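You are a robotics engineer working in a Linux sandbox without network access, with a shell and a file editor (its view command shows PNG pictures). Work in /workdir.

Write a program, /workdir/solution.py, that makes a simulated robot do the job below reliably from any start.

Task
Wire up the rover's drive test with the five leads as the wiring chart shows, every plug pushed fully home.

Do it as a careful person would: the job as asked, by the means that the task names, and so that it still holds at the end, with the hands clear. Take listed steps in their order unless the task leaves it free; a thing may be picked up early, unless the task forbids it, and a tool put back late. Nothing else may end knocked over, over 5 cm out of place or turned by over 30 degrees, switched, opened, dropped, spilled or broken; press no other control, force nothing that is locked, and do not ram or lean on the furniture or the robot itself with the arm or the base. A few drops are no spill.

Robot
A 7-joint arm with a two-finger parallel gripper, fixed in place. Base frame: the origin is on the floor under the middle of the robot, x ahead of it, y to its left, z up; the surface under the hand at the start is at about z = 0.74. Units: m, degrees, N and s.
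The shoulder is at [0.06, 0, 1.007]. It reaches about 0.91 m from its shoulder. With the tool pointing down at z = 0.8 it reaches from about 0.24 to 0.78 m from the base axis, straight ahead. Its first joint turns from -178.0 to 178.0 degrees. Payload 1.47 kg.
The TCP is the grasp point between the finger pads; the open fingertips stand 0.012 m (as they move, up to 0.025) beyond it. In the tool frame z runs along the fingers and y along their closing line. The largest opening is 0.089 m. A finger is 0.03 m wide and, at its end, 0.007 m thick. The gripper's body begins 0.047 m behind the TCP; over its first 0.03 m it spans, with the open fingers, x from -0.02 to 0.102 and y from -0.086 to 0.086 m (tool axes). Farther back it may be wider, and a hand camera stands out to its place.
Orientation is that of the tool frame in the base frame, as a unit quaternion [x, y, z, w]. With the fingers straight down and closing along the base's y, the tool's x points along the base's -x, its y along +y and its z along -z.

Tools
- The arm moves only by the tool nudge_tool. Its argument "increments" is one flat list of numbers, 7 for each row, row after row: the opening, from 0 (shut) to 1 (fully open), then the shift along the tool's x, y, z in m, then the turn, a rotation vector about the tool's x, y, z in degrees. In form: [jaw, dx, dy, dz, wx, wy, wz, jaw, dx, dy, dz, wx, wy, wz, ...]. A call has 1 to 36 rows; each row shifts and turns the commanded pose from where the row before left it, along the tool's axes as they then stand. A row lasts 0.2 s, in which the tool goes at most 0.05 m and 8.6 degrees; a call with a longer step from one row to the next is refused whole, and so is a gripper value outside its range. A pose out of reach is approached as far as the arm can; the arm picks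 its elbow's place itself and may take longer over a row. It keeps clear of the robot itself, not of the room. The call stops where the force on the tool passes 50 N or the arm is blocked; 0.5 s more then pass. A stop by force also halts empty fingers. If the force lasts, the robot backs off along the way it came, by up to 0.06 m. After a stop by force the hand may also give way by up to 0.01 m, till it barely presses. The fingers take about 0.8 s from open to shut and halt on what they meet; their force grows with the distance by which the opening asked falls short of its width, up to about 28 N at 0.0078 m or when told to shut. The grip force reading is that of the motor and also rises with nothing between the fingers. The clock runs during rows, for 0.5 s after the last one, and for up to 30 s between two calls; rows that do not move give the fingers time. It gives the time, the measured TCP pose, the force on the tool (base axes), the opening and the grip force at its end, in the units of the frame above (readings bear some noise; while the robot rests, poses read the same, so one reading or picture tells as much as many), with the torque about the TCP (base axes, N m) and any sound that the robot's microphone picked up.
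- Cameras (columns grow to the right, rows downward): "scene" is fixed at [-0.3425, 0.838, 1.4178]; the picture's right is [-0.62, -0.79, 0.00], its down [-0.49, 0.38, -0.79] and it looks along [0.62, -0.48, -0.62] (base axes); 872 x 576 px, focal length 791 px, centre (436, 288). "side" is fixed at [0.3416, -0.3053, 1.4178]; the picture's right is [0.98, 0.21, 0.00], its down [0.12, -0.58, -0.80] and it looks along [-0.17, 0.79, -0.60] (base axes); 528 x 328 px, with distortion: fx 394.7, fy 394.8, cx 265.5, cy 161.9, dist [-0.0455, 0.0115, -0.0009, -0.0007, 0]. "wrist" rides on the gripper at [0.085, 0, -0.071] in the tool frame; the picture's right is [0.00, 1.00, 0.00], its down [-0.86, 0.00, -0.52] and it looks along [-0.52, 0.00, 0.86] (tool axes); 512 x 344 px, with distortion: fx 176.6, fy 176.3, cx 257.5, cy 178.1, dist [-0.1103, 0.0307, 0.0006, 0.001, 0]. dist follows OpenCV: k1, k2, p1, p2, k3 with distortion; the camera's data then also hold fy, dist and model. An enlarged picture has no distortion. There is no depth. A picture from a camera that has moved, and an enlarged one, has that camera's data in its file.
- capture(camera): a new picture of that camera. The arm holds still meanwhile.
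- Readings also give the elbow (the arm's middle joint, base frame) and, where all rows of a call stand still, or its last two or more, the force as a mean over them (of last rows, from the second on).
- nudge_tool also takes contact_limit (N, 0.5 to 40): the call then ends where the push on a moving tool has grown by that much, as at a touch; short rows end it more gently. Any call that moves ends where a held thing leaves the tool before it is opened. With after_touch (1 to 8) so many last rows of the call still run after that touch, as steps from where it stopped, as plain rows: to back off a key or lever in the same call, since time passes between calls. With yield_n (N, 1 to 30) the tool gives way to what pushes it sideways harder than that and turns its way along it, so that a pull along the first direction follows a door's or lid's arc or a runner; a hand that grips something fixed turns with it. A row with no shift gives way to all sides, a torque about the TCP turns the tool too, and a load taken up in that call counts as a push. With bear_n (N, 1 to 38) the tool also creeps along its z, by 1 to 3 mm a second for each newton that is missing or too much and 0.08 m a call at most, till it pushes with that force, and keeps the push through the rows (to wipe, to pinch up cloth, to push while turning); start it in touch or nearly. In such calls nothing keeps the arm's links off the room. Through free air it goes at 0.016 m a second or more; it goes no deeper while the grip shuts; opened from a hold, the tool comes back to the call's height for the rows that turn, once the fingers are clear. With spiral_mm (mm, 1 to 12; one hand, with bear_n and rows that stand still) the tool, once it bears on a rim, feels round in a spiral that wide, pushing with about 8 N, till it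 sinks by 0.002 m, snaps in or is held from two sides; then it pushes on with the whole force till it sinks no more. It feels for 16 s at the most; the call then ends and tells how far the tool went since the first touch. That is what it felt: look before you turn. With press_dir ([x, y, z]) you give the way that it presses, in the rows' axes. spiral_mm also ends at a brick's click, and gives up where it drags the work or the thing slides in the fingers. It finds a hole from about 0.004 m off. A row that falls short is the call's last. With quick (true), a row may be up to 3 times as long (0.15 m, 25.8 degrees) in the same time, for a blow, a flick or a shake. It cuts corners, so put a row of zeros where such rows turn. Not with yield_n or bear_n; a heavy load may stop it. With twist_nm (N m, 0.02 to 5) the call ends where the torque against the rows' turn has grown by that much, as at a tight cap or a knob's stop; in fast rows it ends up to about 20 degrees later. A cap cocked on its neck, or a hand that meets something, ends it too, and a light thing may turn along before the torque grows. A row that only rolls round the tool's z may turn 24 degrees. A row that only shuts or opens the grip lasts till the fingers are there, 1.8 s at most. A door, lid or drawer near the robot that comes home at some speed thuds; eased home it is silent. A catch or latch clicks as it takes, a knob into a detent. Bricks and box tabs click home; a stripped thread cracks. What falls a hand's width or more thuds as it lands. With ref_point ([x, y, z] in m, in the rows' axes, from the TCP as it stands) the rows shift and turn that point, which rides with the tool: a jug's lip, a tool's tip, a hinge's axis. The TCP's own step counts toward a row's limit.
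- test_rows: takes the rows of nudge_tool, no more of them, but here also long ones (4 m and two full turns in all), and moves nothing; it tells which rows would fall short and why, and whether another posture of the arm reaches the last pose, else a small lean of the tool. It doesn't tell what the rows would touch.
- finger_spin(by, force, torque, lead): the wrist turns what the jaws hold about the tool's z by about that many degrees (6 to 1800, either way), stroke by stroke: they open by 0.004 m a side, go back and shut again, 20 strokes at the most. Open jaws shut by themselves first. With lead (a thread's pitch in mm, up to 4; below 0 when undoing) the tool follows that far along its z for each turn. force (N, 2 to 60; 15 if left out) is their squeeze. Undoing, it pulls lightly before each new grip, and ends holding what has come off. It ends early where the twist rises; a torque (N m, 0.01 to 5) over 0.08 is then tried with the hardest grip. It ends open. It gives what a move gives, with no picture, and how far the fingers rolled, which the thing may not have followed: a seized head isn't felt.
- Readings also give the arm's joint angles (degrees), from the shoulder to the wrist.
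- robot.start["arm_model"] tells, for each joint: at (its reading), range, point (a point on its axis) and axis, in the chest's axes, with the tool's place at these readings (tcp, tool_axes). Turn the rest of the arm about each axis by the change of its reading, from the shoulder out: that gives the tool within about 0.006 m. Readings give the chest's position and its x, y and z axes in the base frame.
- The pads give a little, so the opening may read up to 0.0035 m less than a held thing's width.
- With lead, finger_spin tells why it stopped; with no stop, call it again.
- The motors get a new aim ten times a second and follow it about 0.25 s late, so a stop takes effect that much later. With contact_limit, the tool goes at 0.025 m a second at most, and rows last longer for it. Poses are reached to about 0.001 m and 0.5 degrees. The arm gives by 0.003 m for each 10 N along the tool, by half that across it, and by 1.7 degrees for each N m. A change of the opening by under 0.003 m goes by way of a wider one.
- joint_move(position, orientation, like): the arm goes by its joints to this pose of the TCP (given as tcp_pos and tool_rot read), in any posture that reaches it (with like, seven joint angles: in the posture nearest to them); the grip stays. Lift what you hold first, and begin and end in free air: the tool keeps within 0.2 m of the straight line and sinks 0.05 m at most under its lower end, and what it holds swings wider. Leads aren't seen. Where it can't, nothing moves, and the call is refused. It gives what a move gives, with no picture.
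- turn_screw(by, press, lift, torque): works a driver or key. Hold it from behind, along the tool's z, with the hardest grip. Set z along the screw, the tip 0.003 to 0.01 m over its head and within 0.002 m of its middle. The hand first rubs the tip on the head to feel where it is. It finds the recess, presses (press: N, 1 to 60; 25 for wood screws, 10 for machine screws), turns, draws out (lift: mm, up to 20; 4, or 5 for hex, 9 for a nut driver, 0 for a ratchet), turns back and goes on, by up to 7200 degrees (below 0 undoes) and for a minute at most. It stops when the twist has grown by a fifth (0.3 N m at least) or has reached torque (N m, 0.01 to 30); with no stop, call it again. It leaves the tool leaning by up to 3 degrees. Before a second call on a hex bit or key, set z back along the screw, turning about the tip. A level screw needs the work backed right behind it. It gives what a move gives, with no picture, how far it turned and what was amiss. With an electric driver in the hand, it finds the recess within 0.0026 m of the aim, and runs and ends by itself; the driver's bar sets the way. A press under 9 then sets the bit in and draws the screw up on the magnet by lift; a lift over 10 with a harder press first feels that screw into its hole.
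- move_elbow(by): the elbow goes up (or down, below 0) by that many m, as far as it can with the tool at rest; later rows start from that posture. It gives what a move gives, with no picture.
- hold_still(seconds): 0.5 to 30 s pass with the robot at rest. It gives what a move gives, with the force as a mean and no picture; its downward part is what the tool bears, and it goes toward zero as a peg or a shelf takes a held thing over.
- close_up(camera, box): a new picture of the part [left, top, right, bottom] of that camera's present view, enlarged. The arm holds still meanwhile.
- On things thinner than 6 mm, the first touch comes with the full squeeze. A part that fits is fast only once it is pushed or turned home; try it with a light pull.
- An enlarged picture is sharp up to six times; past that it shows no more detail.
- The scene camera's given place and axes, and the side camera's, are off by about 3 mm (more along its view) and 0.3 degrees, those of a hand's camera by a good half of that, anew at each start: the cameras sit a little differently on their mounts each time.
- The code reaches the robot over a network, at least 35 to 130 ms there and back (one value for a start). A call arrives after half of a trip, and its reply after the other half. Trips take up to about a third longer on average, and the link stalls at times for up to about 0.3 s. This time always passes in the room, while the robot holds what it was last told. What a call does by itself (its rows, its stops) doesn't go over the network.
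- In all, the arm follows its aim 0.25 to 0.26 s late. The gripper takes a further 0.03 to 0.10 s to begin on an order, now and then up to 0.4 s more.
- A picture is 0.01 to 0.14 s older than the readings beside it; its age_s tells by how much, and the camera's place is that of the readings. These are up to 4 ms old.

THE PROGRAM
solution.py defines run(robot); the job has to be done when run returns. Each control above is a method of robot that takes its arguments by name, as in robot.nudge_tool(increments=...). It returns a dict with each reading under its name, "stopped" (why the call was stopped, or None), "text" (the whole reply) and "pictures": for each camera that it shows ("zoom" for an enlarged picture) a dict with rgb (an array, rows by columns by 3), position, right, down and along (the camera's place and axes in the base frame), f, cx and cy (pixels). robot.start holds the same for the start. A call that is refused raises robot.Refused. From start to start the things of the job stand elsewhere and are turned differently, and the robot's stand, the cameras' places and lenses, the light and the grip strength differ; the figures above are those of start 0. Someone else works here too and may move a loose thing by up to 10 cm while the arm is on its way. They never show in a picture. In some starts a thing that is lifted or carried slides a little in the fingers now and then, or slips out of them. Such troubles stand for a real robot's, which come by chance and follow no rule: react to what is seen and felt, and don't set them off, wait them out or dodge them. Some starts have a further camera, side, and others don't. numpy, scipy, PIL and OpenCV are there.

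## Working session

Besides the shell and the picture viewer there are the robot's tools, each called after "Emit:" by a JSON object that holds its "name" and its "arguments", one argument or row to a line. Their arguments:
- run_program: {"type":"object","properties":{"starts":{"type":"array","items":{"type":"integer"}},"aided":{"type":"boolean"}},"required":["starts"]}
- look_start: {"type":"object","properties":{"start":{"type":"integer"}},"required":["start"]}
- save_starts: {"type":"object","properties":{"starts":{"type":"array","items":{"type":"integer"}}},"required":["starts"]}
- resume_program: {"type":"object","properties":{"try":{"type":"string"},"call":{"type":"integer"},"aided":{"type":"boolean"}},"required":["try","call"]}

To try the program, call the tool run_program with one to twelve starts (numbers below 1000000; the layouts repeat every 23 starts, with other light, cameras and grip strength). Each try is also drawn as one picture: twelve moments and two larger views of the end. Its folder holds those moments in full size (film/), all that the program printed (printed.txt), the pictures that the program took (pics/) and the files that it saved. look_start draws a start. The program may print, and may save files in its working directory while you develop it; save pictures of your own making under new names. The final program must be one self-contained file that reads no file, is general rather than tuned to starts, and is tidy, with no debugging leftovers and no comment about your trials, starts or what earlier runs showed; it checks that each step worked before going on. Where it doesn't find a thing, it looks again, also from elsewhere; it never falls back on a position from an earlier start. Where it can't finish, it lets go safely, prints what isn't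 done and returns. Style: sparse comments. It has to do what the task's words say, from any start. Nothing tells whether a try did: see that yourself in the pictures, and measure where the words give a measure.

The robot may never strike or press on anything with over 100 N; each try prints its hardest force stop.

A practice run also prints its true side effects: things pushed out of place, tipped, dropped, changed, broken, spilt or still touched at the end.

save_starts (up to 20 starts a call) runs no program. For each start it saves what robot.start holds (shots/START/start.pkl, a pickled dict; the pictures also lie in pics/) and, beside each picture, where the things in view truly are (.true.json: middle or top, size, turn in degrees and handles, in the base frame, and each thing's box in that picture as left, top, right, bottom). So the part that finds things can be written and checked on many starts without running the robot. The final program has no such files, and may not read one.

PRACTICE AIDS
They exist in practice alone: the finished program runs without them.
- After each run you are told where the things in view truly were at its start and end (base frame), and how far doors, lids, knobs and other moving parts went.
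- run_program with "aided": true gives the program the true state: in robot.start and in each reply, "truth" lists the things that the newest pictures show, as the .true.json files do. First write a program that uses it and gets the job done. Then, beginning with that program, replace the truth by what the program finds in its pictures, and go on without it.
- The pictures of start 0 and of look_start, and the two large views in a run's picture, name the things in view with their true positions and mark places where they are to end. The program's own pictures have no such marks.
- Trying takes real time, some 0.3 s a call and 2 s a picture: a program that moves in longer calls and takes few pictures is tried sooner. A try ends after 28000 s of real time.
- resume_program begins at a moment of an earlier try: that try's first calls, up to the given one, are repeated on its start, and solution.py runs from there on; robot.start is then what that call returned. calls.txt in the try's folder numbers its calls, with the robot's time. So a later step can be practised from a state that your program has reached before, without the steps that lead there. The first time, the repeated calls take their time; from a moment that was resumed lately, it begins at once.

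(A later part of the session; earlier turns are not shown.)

Emit:
{"name": "run_program", "arguments": {
  "starts": [233,237,238,240,241,242,244,245,246,250,252]
}}

```text
start 233: the program ran to its end; ended at 997 s after 585 calls; force stops 0; side effects: none; picture: runs/027_start233/film.png
truly, at the start (base frame, m): yellow motor lead middle [0.068, 0.486, 0.739]; yellow motor plug middle [0.115, 0.588, 0.746], turned -48.0 degrees; yellow motor plug middle [0.175, 0.521, 0.746], turned -48.0 degrees; red power lead middle [0.238, 0.505, 0.746]; red power plug middle [0.207, 0.618, 0.746], turned -17.0 degrees; red power plug middle [0.293, 0.592, 0.746], turned -17.0 degrees; white data lead middle [0.26, 0.486, 0.743]; white data plug middle [0.349, 0.554, 0.746], turned -76.0 degrees; white data plug middle [0.371, 0.467, 0.746], turned -76.0 degrees; blue network lead middle [0.395, 0.309, 0.743]; blue network plug middle [0.41, 0.422, 0.746], turned -31.0 degrees; blue network plug middle [0.487, 0.376, 0.746], turned -31.0 degrees; yellow motor lead middle [0.539, 0.182, 0.743]; yellow motor plug middle [0.55, 0.294, 0.746], turned -29.0 degrees; yellow motor plug middle [0.628, 0.25, 0.746], turned -29.0 degrees
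truly, at the end (base frame, m): yellow motor lead middle [0.179, 0.652, 0.759]; yellow motor plug middle [0.163, 0.793, 0.772], turned -46.0 degrees; yellow motor plug middle [0.319, 0.637, 0.772], turned -45.0 degrees; red power lead middle [0.23, 0.593, 0.757]; red power plug middle [0.227, 0.728, 0.772], turned -45.0 degrees; red power plug middle [0.351, 0.604, 0.772], turned -46.0 degrees; white data lead middle [0.378, 0.443, 0.755]; white data plug middle [0.384, 0.571, 0.772], turned -45.0 degrees; white data plug middle [0.506, 0.45, 0.772], turned -45.0 degrees; blue network lead middle [0.533, 0.288, 0.756]; blue network plug middle [0.54, 0.418, 0.772], turned -45.0 degrees; blue network plug middle [0.663, 0.295, 0.773], turned -45.0 degrees; yellow motor lead middle [0.452, 0.393, 0.76]; yellow motor plug middle [0.417, 0.539, 0.772], turned -45.0 degrees; yellow motor plug middle [0.598, 0.358, 0.772], turned -45.0 degrees; wiring chart middle [0.647, 0.683, 0.873], turned -26.0 degrees
All ten plugs are home.

start 237: the program ran to its end; ended at 1059 s after 615 calls; force stops 0; side effects: none; picture: runs/027_start237/film.png
truly, at the start (base frame, m): yellow motor lead middle [0.229, 0.513, 0.744]; yellow motor plug middle [0.249, 0.623, 0.746], turned -33.0 degrees; yellow motor plug middle [0.324, 0.573, 0.746], turned -33.0 degrees; red power lead middle [0.263, 0.442, 0.744]; red power plug middle [0.34, 0.518, 0.747], turned -71.0 degrees; red power plug middle [0.379, 0.438, 0.746], turned -72.0 degrees; white data lead middle [0.4, 0.358, 0.743]; white data plug middle [0.447, 0.459, 0.746], turned -49.0 degrees; white data plug middle [0.506, 0.391, 0.746], turned -49.0 degrees; blue network lead middle [0.436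, 0.185, 0.742]; blue network plug middle [0.481, 0.289, 0.746], turned -47.0 degrees; blue network plug middle [0.543, 0.224, 0.746], turned -47.0 degrees; yellow motor lead middle [0.647, 0.072, 0.743]; yellow motor plug middle [0.635, 0.184, 0.746], turned -18.0 degrees; yellow motor plug middle [0.721, 0.156, 0.746], turned -18.0 degrees
truly, at the end (base frame, m): yellow motor lead middle [0.285, 0.548, 0.756]; yellow motor plug middle [0.269, 0.687, 0.772], turned -45.0 degrees; yellow motor plug middle [0.426, 0.53, 0.772], turned -45.0 degrees; red power lead middle [0.332, 0.49, 0.755]; red power plug middle [0.333, 0.622, 0.773], turned -45.0 degrees; red power plug middle [0.458, 0.498, 0.772], turned -44.0 degrees; white data lead middle [0.484, 0.337, 0.755]; white data plug middle [0.49, 0.465, 0.772], turned -45.0 degrees; white data plug middle [0.612, 0.343, 0.772], turned -46.0 degrees; blue network lead middle [0.639, 0.182, 0.756]; blue network plug middle [0.646, 0.312, 0.772], turned -45.0 degrees; blue network plug middle [0.768, 0.189, 0.773], turned -46.0 degrees; yellow motor lead middle [0.558, 0.286, 0.76]; yellow motor plug middle [0.523, 0.433, 0.772], turned -45.0 degrees; yellow motor plug middle [0.704, 0.252, 0.772], turned -46.0 degrees; wiring chart middle [0.645, 0.718, 0.873], turned -49.0 degrees
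All ten plugs are home.

start 238: the program ran to its end; ended at 857 s after 505 calls; force stops 0; side effects: none; picture: runs/027_start238/film.png
truly, at the start (base frame, m): yellow motor lead middle [0.115, 0.464, 0.743]; yellow motor plug middle [0.179, 0.557, 0.746], turned -58.0 degrees; yellow motor plug middle [0.226, 0.48, 0.746], turned -58.0 degrees; red power lead middle [0.27, 0.321, 0.743]; red power plug middle [0.263, 0.434, 0.746], turned -22.0 degrees; red power plug middle [0.347, 0.401, 0.746], turned -19.0 degrees; white data lead middle [0.3, 0.225, 0.744]; white data plug middle [0.352, 0.32, 0.747], turned -51.0 degrees; white data plug middle [0.408, 0.257, 0.746], turned -56.0 degrees; blue network lead middle [0.367, 0.25, 0.744]; blue network plug middle [0.428, 0.343, 0.746], turned -54.0 degrees; blue network plug middle [0.48, 0.271, 0.746], turned -58.0 degrees; yellow motor lead middle [0.474, 0.04, 0.743]; yellow motor plug middle [0.513, 0.145, 0.746], turned -44.0 degrees; yellow motor plug middle [0.578, 0.082, 0.746], turned -44.0 degrees
truly, at the end (base frame, m): yellow motor lead middle [0.215, 0.475, 0.758]; yellow motor plug middle [0.199, 0.616, 0.772], turned -45.0 degrees; yellow motor plug middle [0.355, 0.46, 0.772], turned -45.0 degrees; red power lead middle [0.259, 0.421, 0.756]; red power plug middle [0.263, 0.551, 0.772], turned -45.0 degrees; red power plug middle [0.387, 0.427, 0.772], turned -45.0 degrees; white data lead middle [0.414, 0.265, 0.755]; white data plug middle [0.42, 0.394, 0.772], turned -45.0 degrees; white data plug middle [0.541, 0.272, 0.772], turned -45.0 degrees; blue network lead middle [0.569, 0.111, 0.755]; blue network plug middle [0.575, 0.241, 0.772], turned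 -45.0 degrees; blue network plug middle [0.698, 0.118, 0.772], turned -45.0 degrees; yellow motor lead middle [0.488, 0.215, 0.761]; yellow motor plug middle [0.453, 0.362, 0.772], turned -45.0 degrees; yellow motor plug middle [0.634, 0.181, 0.772], turned -45.0 degrees; wiring chart middle [0.669, 0.542, 0.873], turned -47.0 degrees
All ten plugs are home.

start 240: the program ran to its end; ended at 878 s after 512 calls; force stops 0; side effects: none; picture: runs/027_start240/film.png
truly, at the start (base frame, m): yellow motor lead middle [0.155, 0.466, 0.744]; yellow motor plug middle [0.165, 0.575, 0.746], turned -30.0 degrees; yellow motor plug middle [0.243, 0.538, 0.746], turned -29.0 degrees; red power lead middle [0.178, 0.474, 0.743]; red power plug middle [0.234, 0.574, 0.746], turned -55.0 degrees; red power plug middle [0.284, 0.497, 0.746], turned -48.0 degrees; white data lead middle [0.297, 0.332, 0.743]; white data plug middle [0.316, 0.435, 0.746], turned -27.0 degrees; white data plug middle [0.396, 0.395, 0.746], turned -27.0 degrees; blue network lead middle [0.354, 0.205, 0.743]; blue network plug middle [0.352, 0.318, 0.746], turned -21.0 degrees; blue network plug middle [0.432, 0.287, 0.746], turned -23.0 degrees; yellow motor lead middle [0.399, 0.155, 0.744]; yellow motor plug middle [0.481, 0.233, 0.747], turned -69.0 degrees; yellow motor plug middle [0.51, 0.148, 0.746], turned -71.0 degrees
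truly, at the end (base frame, m): yellow motor lead middle [0.18, 0.582, 0.755]; yellow motor plug middle [0.163, 0.722, 0.772], turned -45.0 degrees; yellow motor plug middle [0.319, 0.566, 0.772], turned -45.0 degrees; red power lead middle [0.222, 0.528, 0.755]; red power plug middle [0.227, 0.657, 0.772], turned -45.0 degrees; red power plug middle [0.352, 0.533, 0.771], turned -45.0 degrees; white data lead middle [0.372, 0.379, 0.756]; white data plug middle [0.384, 0.5, 0.772], turned -45.0 degrees; white data plug middle [0.506, 0.379, 0.772], turned -45.0 degrees; blue network lead middle [0.533, 0.218, 0.756]; blue network plug middle [0.54, 0.348, 0.772], turned -45.0 degrees; blue network plug middle [0.663, 0.224, 0.772], turned -45.0 degrees; yellow motor lead middle [0.453, 0.322, 0.757]; yellow motor plug middle [0.417, 0.468, 0.772], turned -45.0 degrees; yellow motor plug middle [0.598, 0.287, 0.772], turned -45.0 degrees; wiring chart middle [0.635, 0.588, 0.873], turned -50.0 degrees
All ten plugs are home.

start 241: the program ran to its end; ended at 868 s after 503 calls; force stops 0; side effects: none; picture: runs/027_start241/film.png
truly, at the start (base frame, m): yellow motor lead middle [0.169, 0.499, 0.743]; yellow motor plug middle [0.21, 0.604, 0.746], turned -45.0 degrees; yellow motor plug middle [0.274, 0.54, 0.746], turned -45.0 degrees; red power lead middle [0.249, 0.389, 0.744]; red power plug middle [0.29, 0.488, 0.746], turned -53.0 degrees; red power plug middle [0.362, 0.424, 0.746], turned -48.0 degrees; white data lead middle [0.251, 0.368, 0.743]; white data plug middle [0.33, 0.449, 0.746], turned -62.0 degrees; white data plug middle [0.362, 0.366, 0.746], turned -69.0 degrees; blue network lead middle [0.411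, 0.229, 0.743]; blue network plug middle [0.41, 0.343, 0.746], turned -23.0 degrees; blue network plug middle [0.493, 0.308, 0.746], turned -23.0 degrees; yellow motor lead middle [0.588, 0.075, 0.743]; yellow motor plug middle [0.624, 0.182, 0.746], turned -42.0 degrees; yellow motor plug middle [0.691, 0.121, 0.746], turned -42.0 degrees
truly, at the end (base frame, m): yellow motor lead middle [0.25, 0.511, 0.758]; yellow motor plug middle [0.234, 0.651, 0.772], turned -45.0 degrees; yellow motor plug middle [0.39, 0.495, 0.772], turned -45.0 degrees; red power lead middle [0.294, 0.457, 0.756]; red power plug middle [0.298, 0.587, 0.772], turned -45.0 degrees; red power plug middle [0.422, 0.462, 0.772], turned -45.0 degrees; white data lead middle [0.449, 0.301, 0.755]; white data plug middle [0.455, 0.43, 0.772], turned -45.0 degrees; white data plug middle [0.577, 0.308, 0.772], turned -45.0 degrees; blue network lead middle [0.604, 0.147, 0.756]; blue network plug middle [0.611, 0.277, 0.772], turned -45.0 degrees; blue network plug middle [0.734, 0.154, 0.772], turned -45.0 degrees; yellow motor lead middle [0.524, 0.252, 0.756]; yellow motor plug middle [0.488, 0.397, 0.772], turned -45.0 degrees; yellow motor plug middle [0.669, 0.216, 0.772], turned -45.0 degrees; wiring chart middle [0.673, 0.639, 0.873], turned -51.0 degrees
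All ten plugs are home.

start 242: the program ran to its end; ended at 926 s after 550 calls; force stops 0; side effects: none; picture: runs/027_start242/film.png
truly, at the start (base frame, m): yellow motor lead middle [0.108, 0.53, 0.743]; yellow motor plug middle [0.157, 0.631, 0.746], turned -50.0 degrees; yellow motor plug middle [0.216, 0.562, 0.746], turned -50.0 degrees; red power lead middle [0.26, 0.439, 0.743]; red power plug middle [0.304, 0.542, 0.746], turned -47.0 degrees; red power plug middle [0.366, 0.477, 0.746], turned -46.0 degrees; white data lead middle [0.241, 0.344, 0.744]; white data plug middle [0.258, 0.454, 0.747], turned -33.0 degrees; white data plug middle [0.335, 0.406, 0.746], turned -34.0 degrees; blue network lead middle [0.385, 0.258, 0.743]; blue network plug middle [0.454, 0.348, 0.746], turned -61.0 degrees; blue network plug middle [0.498, 0.269, 0.746], turned -61.0 degrees; yellow motor lead middle [0.57, 0.12, 0.743]; yellow motor plug middle [0.601, 0.228, 0.746], turned -39.0 degrees; yellow motor plug middle [0.67, 0.171, 0.746], turned -39.0 degrees
truly, at the end (base frame, m): yellow motor lead middle [0.215, 0.546, 0.758]; yellow motor plug middle [0.198, 0.687, 0.772], turned -45.0 degrees; yellow motor plug middle [0.355, 0.531, 0.772], turned -45.0 degrees; red power lead middle [0.258, 0.493, 0.755]; red power plug middle [0.263, 0.622, 0.772], turned -45.0 degrees; red power plug middle [0.387, 0.498, 0.772], turned -45.0 degrees; white data lead middle [0.414, 0.336, 0.755]; white data plug middle [0.42, 0.465, 0.772], turned -44.0 degrees; white data plug middle [0.541, 0.343, 0.772], turned -45.0 degrees; blue network lead middle [0.569, 0.182, 0.755]; blue network plug middle [0.575, 0.312, 0.772],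 turned -45.0 degrees; blue network plug middle [0.698, 0.189, 0.772], turned -45.0 degrees; yellow motor lead middle [0.487, 0.286, 0.762]; yellow motor plug middle [0.452, 0.433, 0.772], turned -45.0 degrees; yellow motor plug middle [0.634, 0.252, 0.772], turned -45.0 degrees; wiring chart middle [0.626, 0.609, 0.873], turned -53.0 degrees
All ten plugs are home.

start 244: the program ran to its end; ended at 847 s after 503 calls; force stops 0; side effects: none; picture: runs/027_start244/film.png
truly, at the start (base frame, m): yellow motor lead middle [0.194, 0.471, 0.744]; yellow motor plug middle [0.236, 0.577, 0.746], turned -46.0 degrees; yellow motor plug middle [0.297, 0.511, 0.746], turned -43.0 degrees; red power lead middle [0.251, 0.44, 0.743]; red power plug middle [0.283, 0.548, 0.746], turned -40.0 degrees; red power plug middle [0.352, 0.489, 0.746], turned -41.0 degrees; white data lead middle [0.253, 0.348, 0.744]; white data plug middle [0.267, 0.457, 0.747], turned -31.0 degrees; white data plug middle [0.339, 0.417, 0.746], turned -26.0 degrees; blue network lead middle [0.373, 0.22, 0.743]; blue network plug middle [0.356, 0.332, 0.746], turned -15.0 degrees; blue network plug middle [0.443, 0.309, 0.746], turned -15.0 degrees; yellow motor lead middle [0.474, 0.107, 0.743]; yellow motor plug middle [0.531, 0.204, 0.746], turned -54.0 degrees; yellow motor plug middle [0.584, 0.132, 0.746], turned -54.0 degrees
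truly, at the end (base frame, m): yellow motor lead middle [0.215, 0.547, 0.755]; yellow motor plug middle [0.198, 0.687, 0.772], turned -45.0 degrees; yellow motor plug middle [0.354, 0.53, 0.772], turned -45.0 degrees; red power lead middle [0.258, 0.493, 0.755]; red power plug middle [0.263, 0.622, 0.772], turned -45.0 degrees; red power plug middle [0.387, 0.498, 0.772], turned -45.0 degrees; white data lead middle [0.414, 0.337, 0.755]; white data plug middle [0.42, 0.465, 0.772], turned -45.0 degrees; white data plug middle [0.541, 0.344, 0.772], turned -45.0 degrees; blue network lead middle [0.568, 0.183, 0.756]; blue network plug middle [0.575, 0.312, 0.772], turned -45.0 degrees; blue network plug middle [0.698, 0.189, 0.772], turned -45.0 degrees; yellow motor lead middle [0.489, 0.287, 0.755]; yellow motor plug middle [0.452, 0.433, 0.772], turned -45.0 degrees; yellow motor plug middle [0.634, 0.252, 0.772], turned -45.0 degrees; wiring chart middle [0.621, 0.662, 0.873], turned -51.0 degrees
All ten plugs are home.

start 245: the program ran to its end; ended at 934 s after 531 calls; force stops 0; side effects: none; picture: runs/027_start245/film.png
truly, at the start (base frame, m): yellow motor lead middle [0.096, 0.523, 0.742]; yellow motor plug middle [0.108, 0.635, 0.746], turned -30.0 degrees; yellow motor plug middle [0.186, 0.59, 0.746], turned -30.0 degrees; red power lead middle [0.247, 0.499, 0.743]; red power plug middle [0.281, 0.606, 0.746], turned -41.0 degrees; red power plug middle [0.349, 0.546, 0.746], turned -41.0 degrees; white data lead middle [0.307, 0.35, 0.744]; white data plug middle [0.315, 0.464, 0.746], turned -25.0 degrees; white data plug middle [0.391, 0.419, 0.746], turned -25.0 degrees; blue network lead middle [0.369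, 0.292, 0.744]; blue network plug middle [0.441, 0.379, 0.747], turned -61.0 degrees; blue network plug middle [0.483, 0.3, 0.746], turned -64.0 degrees; yellow motor lead middle [0.491, 0.169, 0.743]; yellow motor plug middle [0.536, 0.272, 0.746], turned -47.0 degrees; yellow motor plug middle [0.597, 0.206, 0.746], turned -47.0 degrees
truly, at the end (base frame, m): yellow motor lead middle [0.214, 0.617, 0.758]; yellow motor plug middle [0.198, 0.757, 0.772], turned -46.0 degrees; yellow motor plug middle [0.355, 0.601, 0.772], turned -45.0 degrees; red power lead middle [0.258, 0.563, 0.756]; red power plug middle [0.263, 0.693, 0.772], turned -45.0 degrees; red power plug middle [0.387, 0.568, 0.773], turned -45.0 degrees; white data lead middle [0.414, 0.407, 0.755]; white data plug middle [0.419, 0.536, 0.772], turned -45.0 degrees; white data plug middle [0.541, 0.414, 0.772], turned -45.0 degrees; blue network lead middle [0.568, 0.253, 0.755]; blue network plug middle [0.575, 0.383, 0.772], turned -45.0 degrees; blue network plug middle [0.698, 0.26, 0.772], turned -45.0 degrees; yellow motor lead middle [0.487, 0.357, 0.762]; yellow motor plug middle [0.452, 0.504, 0.772], turned -45.0 degrees; yellow motor plug middle [0.634, 0.322, 0.772], turned -45.0 degrees; wiring chart middle [0.67, 0.606, 0.873], turned -37.0 degrees
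All ten plugs are home.

start 246: the program ran to its end; ended at 883 s after 506 calls; force stops 0; side effects: none; picture: runs/027_start246/film.png
truly, at the start (base frame, m): yellow motor lead middle [0.308, 0.345, 0.744]; yellow motor plug middle [0.295, 0.458, 0.746], turned -16.0 degrees; yellow motor plug middle [0.379, 0.429, 0.747], turned -16.0 degrees; red power lead middle [0.35, 0.404, 0.743]; red power plug middle [0.408, 0.501, 0.746], turned -54.0 degrees; red power plug middle [0.459, 0.426, 0.746], turned -51.0 degrees; white data lead middle [0.423, 0.268, 0.744]; white data plug middle [0.466, 0.369, 0.746], turned -45.0 degrees; white data plug middle [0.527, 0.31, 0.747], turned -47.0 degrees; blue network lead middle [0.509, 0.226, 0.743]; blue network plug middle [0.591, 0.305, 0.746], turned -69.0 degrees; blue network plug middle [0.622, 0.22, 0.746], turned -70.0 degrees; yellow motor lead middle [0.683, 0.048, 0.743]; yellow motor plug middle [0.683, 0.161, 0.746], turned -23.0 degrees; yellow motor plug middle [0.766, 0.125, 0.746], turned -23.0 degrees
truly, at the end (base frame, m): yellow motor lead middle [0.321, 0.512, 0.755]; yellow motor plug middle [0.304, 0.651, 0.772], turned -45.0 degrees; yellow motor plug middle [0.461, 0.495, 0.772], turned -45.0 degrees; red power lead middle [0.364, 0.458, 0.755]; red power plug middle [0.369, 0.587, 0.772], turned -45.0 degrees; red power plug middle [0.493, 0.462, 0.772], turned -45.0 degrees; white data lead middle [0.52, 0.302, 0.758]; white data plug middle [0.526, 0.43, 0.772], turned -44.0 degrees; white data plug middle [0.647, 0.308, 0.773], turned -45.0 degrees; blue network lead middle [0.673, 0.148, 0.756]; blue network plug middle [0.681, 0.277, 0.772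], turned -45.0 degrees; blue network plug middle [0.804, 0.154, 0.773], turned -45.0 degrees; yellow motor lead middle [0.594, 0.251, 0.762]; yellow motor plug middle [0.559, 0.397, 0.772], turned -45.0 degrees; yellow motor plug middle [0.74, 0.216, 0.772], turned -45.0 degrees; wiring chart middle [0.706, 0.665, 0.873], turned -46.0 degrees
All ten plugs are home.

start 250: the program ran to its end; ended at 911 s after 521 calls; force stops 0; side effects: none; picture: runs/027_start250/film.png
truly, at the start (base frame, m): yellow motor lead middle [0.028, 0.653, 0.743]; yellow motor plug middle [0.116, 0.723, 0.746], turned -75.0 degrees; yellow motor plug middle [0.14, 0.637, 0.746], turned -75.0 degrees; red power lead middle [0.131, 0.539, 0.743]; red power plug middle [0.205, 0.623, 0.746], turned -65.0 degrees; red power plug middle [0.243, 0.541, 0.746], turned -65.0 degrees; white data lead middle [0.332, 0.408, 0.744]; white data plug middle [0.324, 0.517, 0.746], turned -20.0 degrees; white data plug middle [0.41, 0.492, 0.746], turned -20.0 degrees; blue network lead middle [0.358, 0.337, 0.743]; blue network plug middle [0.429, 0.424, 0.747], turned -64.0 degrees; blue network plug middle [0.473, 0.343, 0.746], turned -64.0 degrees; yellow motor lead middle [0.426, 0.214, 0.743]; yellow motor plug middle [0.504, 0.294, 0.746], turned -68.0 degrees; yellow motor plug middle [0.538, 0.21, 0.746], turned -68.0 degrees
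truly, at the end (base frame, m): yellow motor lead middle [0.179, 0.652, 0.758]; yellow motor plug middle [0.163, 0.792, 0.772], turned -45.0 degrees; yellow motor plug middle [0.319, 0.637, 0.772], turned -45.0 degrees; red power lead middle [0.222, 0.599, 0.755]; red power plug middle [0.227, 0.728, 0.772], turned -45.0 degrees; red power plug middle [0.352, 0.604, 0.772], turned -45.0 degrees; white data lead middle [0.378, 0.443, 0.756]; white data plug middle [0.384, 0.571, 0.772], turned -45.0 degrees; white data plug middle [0.506, 0.449, 0.772], turned -45.0 degrees; blue network lead middle [0.534, 0.288, 0.755]; blue network plug middle [0.54, 0.418, 0.772], turned -44.0 degrees; blue network plug middle [0.663, 0.295, 0.772], turned -45.0 degrees; yellow motor lead middle [0.452, 0.392, 0.761]; yellow motor plug middle [0.417, 0.539, 0.772], turned -45.0 degrees; yellow motor plug middle [0.598, 0.358, 0.772], turned -45.0 degrees; wiring chart middle [0.614, 0.744, 0.873], turned -47.0 degrees
All ten plugs are home.

start 252: the program ran to its end; ended at 1094 s after 609 calls; force stops 0; side effects: none; picture: runs/027_start252/film.png
truly, at the start (base frame, m): yellow motor lead middle [0.111, 0.656, 0.743]; yellow motor plug middle [0.178, 0.746, 0.746], turned -60.0 degrees; yellow motor plug middle [0.223, 0.668, 0.746], turned -60.0 degrees; red power lead middle [0.211, 0.457, 0.744]; red power plug middle [0.269, 0.552, 0.746], turned -54.0 degrees; red power plug middle [0.321, 0.481, 0.746], turned -55.0 degrees; white data lead middle [0.23, 0.491, 0.743]; white data plug middle [0.248, 0.593, 0.746], turned -43.0 degrees; white data plug middle [0.335, 0.55, 0.746], turned -37.0 degrees; blue network lead middle [0.374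, 0.299, 0.744]; blue network plug middle [0.38, 0.415, 0.746], turned -24.0 degrees; blue network plug middle [0.442, 0.378, 0.747], turned -14.0 degrees; yellow motor lead middle [0.465, 0.266, 0.744]; yellow motor plug middle [0.522, 0.364, 0.746], turned -52.0 degrees; yellow motor plug middle [0.574, 0.29, 0.746], turned -54.0 degrees
truly, at the end (base frame, m): yellow motor lead middle [0.18, 0.652, 0.757]; yellow motor plug middle [0.163, 0.793, 0.772], turned -45.0 degrees; yellow motor plug middle [0.319, 0.637, 0.772], turned -45.0 degrees; red power lead middle [0.223, 0.598, 0.756]; red power plug middle [0.227, 0.728, 0.772], turned -45.0 degrees; red power plug middle [0.352, 0.604, 0.772], turned -45.0 degrees; white data lead middle [0.379, 0.443, 0.755]; white data plug middle [0.384, 0.571, 0.772], turned -45.0 degrees; white data plug middle [0.506, 0.449, 0.772], turned -45.0 degrees; blue network lead middle [0.534, 0.288, 0.754]; blue network plug middle [0.54, 0.418, 0.772], turned -45.0 degrees; blue network plug middle [0.663, 0.295, 0.772], turned -45.0 degrees; yellow motor lead middle [0.453, 0.392, 0.758]; yellow motor plug middle [0.417, 0.539, 0.771], turned -45.0 degrees; yellow motor plug middle [0.598, 0.358, 0.772], turned -45.0 degrees; wiring chart middle [0.491, 0.814, 0.873], turned -44.0 degrees
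SCANNER NET: the tip did not enter
All ten plugs are home.
```

```bash
cd /workdir && md5sum solution.py && head -c 1500 runs/027_start252/calls.txt && echo ... && for d in runs/025_* runs/026_* runs/027_*; do echo "$d $(cmp -s $d/solution.py solution.py && echo same) | $(tr '\n' ';' < $d/printed.txt)"; done; echo; cat runs/02[567]_*/calls.txt | grep -i -o -E "thud|slip|left the|leaves|drop|blocked|force stop|click|refus[a-z]*" | sort | uniq -c; grep -n -E "open\(|np\.load|pickle|imread|imwrite|truth|import " solution.py
```

```text
0921249f9c5dab78f61fd5a8e642b7e5  solution.py
1 3.2 s joint_move
2 4.3 s hold_still
3 4.4 s close_up
4 6.3 s joint_move
5 7.4 s hold_still
6 7.5 s close_up
7 9.2 s joint_move
8 10.3 s hold_still
9 10.4 s close_up
10 11.7 s joint_move
11 12.7 s hold_still
12 12.8 s close_up
13 14.8 s joint_move
14 15.9 s hold_still
15 16.0 s close_up
16 17.8 s joint_move
17 25.8 s joint_move
18 27.4 s joint_move
19 28.5 s hold_still
20 28.6 s close_up
21 29.8 s joint_move
22 30.9 s hold_still
23 31.0 s close_up
24 32.2 s joint_move
25 33.3 s hold_still
26 33.5 s close_up
27 34.7 s joint_move
28 35.8 s hold_still
29 35.9 s close_up
30 37.8 s joint_move
31 38.9 s hold_still
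32 39.0 s close_up
33 39.7 s close_up
34 40.6 s close_up
35 42.3 s joint_move
36 49.2 s joint_move
37 50.3 s hold_still
38 50.4 s close_up
39 50.9 s close_up
40 54.1 s joint_move
41 62.2 s joint_move
42 63.2 s hold_still
43 63.4 s close_up
44 64.4 s close_up
45 66.9 s joint_move
46 74.9 s joint_move
47 76.9 s joint_move
48 78.0 s hold_still
49 78.0 s close_up
50 79.4 s joint_move
51 80.5 s hold_still
52 80.6 s close_up
53 84.2 s nudge_tool
54 85.3 s hold_still
55 85.4 s close_up
56 86.5 s nudge_tool
57 88.5 s nudge_tool
58 89.3 s nudge_tool
59 90.1 s nudge_tool
60 90.9 s nudge_tool
61 91.7 s nudge_tool
62 93.9 s nudge_tool
63 95.1 s nudge_tool
64 97.9 s nudge_tool
65 113.5 s nudge_tool
66 115.9 s nudge_tool
67 121.5 s hold_still
68 129.3 s nudge_tool
69 130.7 s nudge_tool
70 131.9 s nudge_tool
71 132.7 s nudge_tool
72 134.5 s nudge_tool
73 135.6 s nudge_tool
74 136.3 s n...
runs/025_start230 same | All ten plugs are home.;
runs/025_start231 same | All ten plugs are home.;
runs/025_start232 same | All ten plugs are home.;
runs/025_start234 same | All ten plugs are home.;
runs/025_start236 same | All ten plugs are home.;
runs/025_start239 same | All ten plugs are home.;
runs/026_start235 same | All ten plugs are home.;
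runs/026_start243 same | All ten plugs are home.;
runs/026_start247 same | All ten plugs are home.;
runs/026_start248 same | All ten plugs are home.;
runs/026_start249 same | All ten plugs are home.;
runs/026_start251 same | CONTROLLER A: there is no room for the fingers;LEFT motor: the plug is not where it was seen;All ten plugs are home.;
runs/027_start233 same | All ten plugs are home.;
runs/027_start237 same | All ten plugs are home.;
runs/027_start238 same | All ten plugs are home.;
runs/027_start240 same | All ten plugs are home.;
runs/027_start241 same | All ten plugs are home.;
runs/027_start242 same | All ten plugs are home.;
runs/027_start244 same | All ten plugs are home.;
runs/027_start245 same | All ten plugs are home.;
runs/027_start246 same | All ten plugs are home.;
runs/027_start250 same | All ten plugs are home.;
runs/027_start252 same | SCANNER NET: the tip did not enter;All ten plugs are home.;

2:import collections
3:import functools
4:import itertools
5:import math
7:import cv2
8:import numpy as np
9:from scipy.optimize import least_squares
10:from scipy.spatial.transform import Rotation as Rot
```

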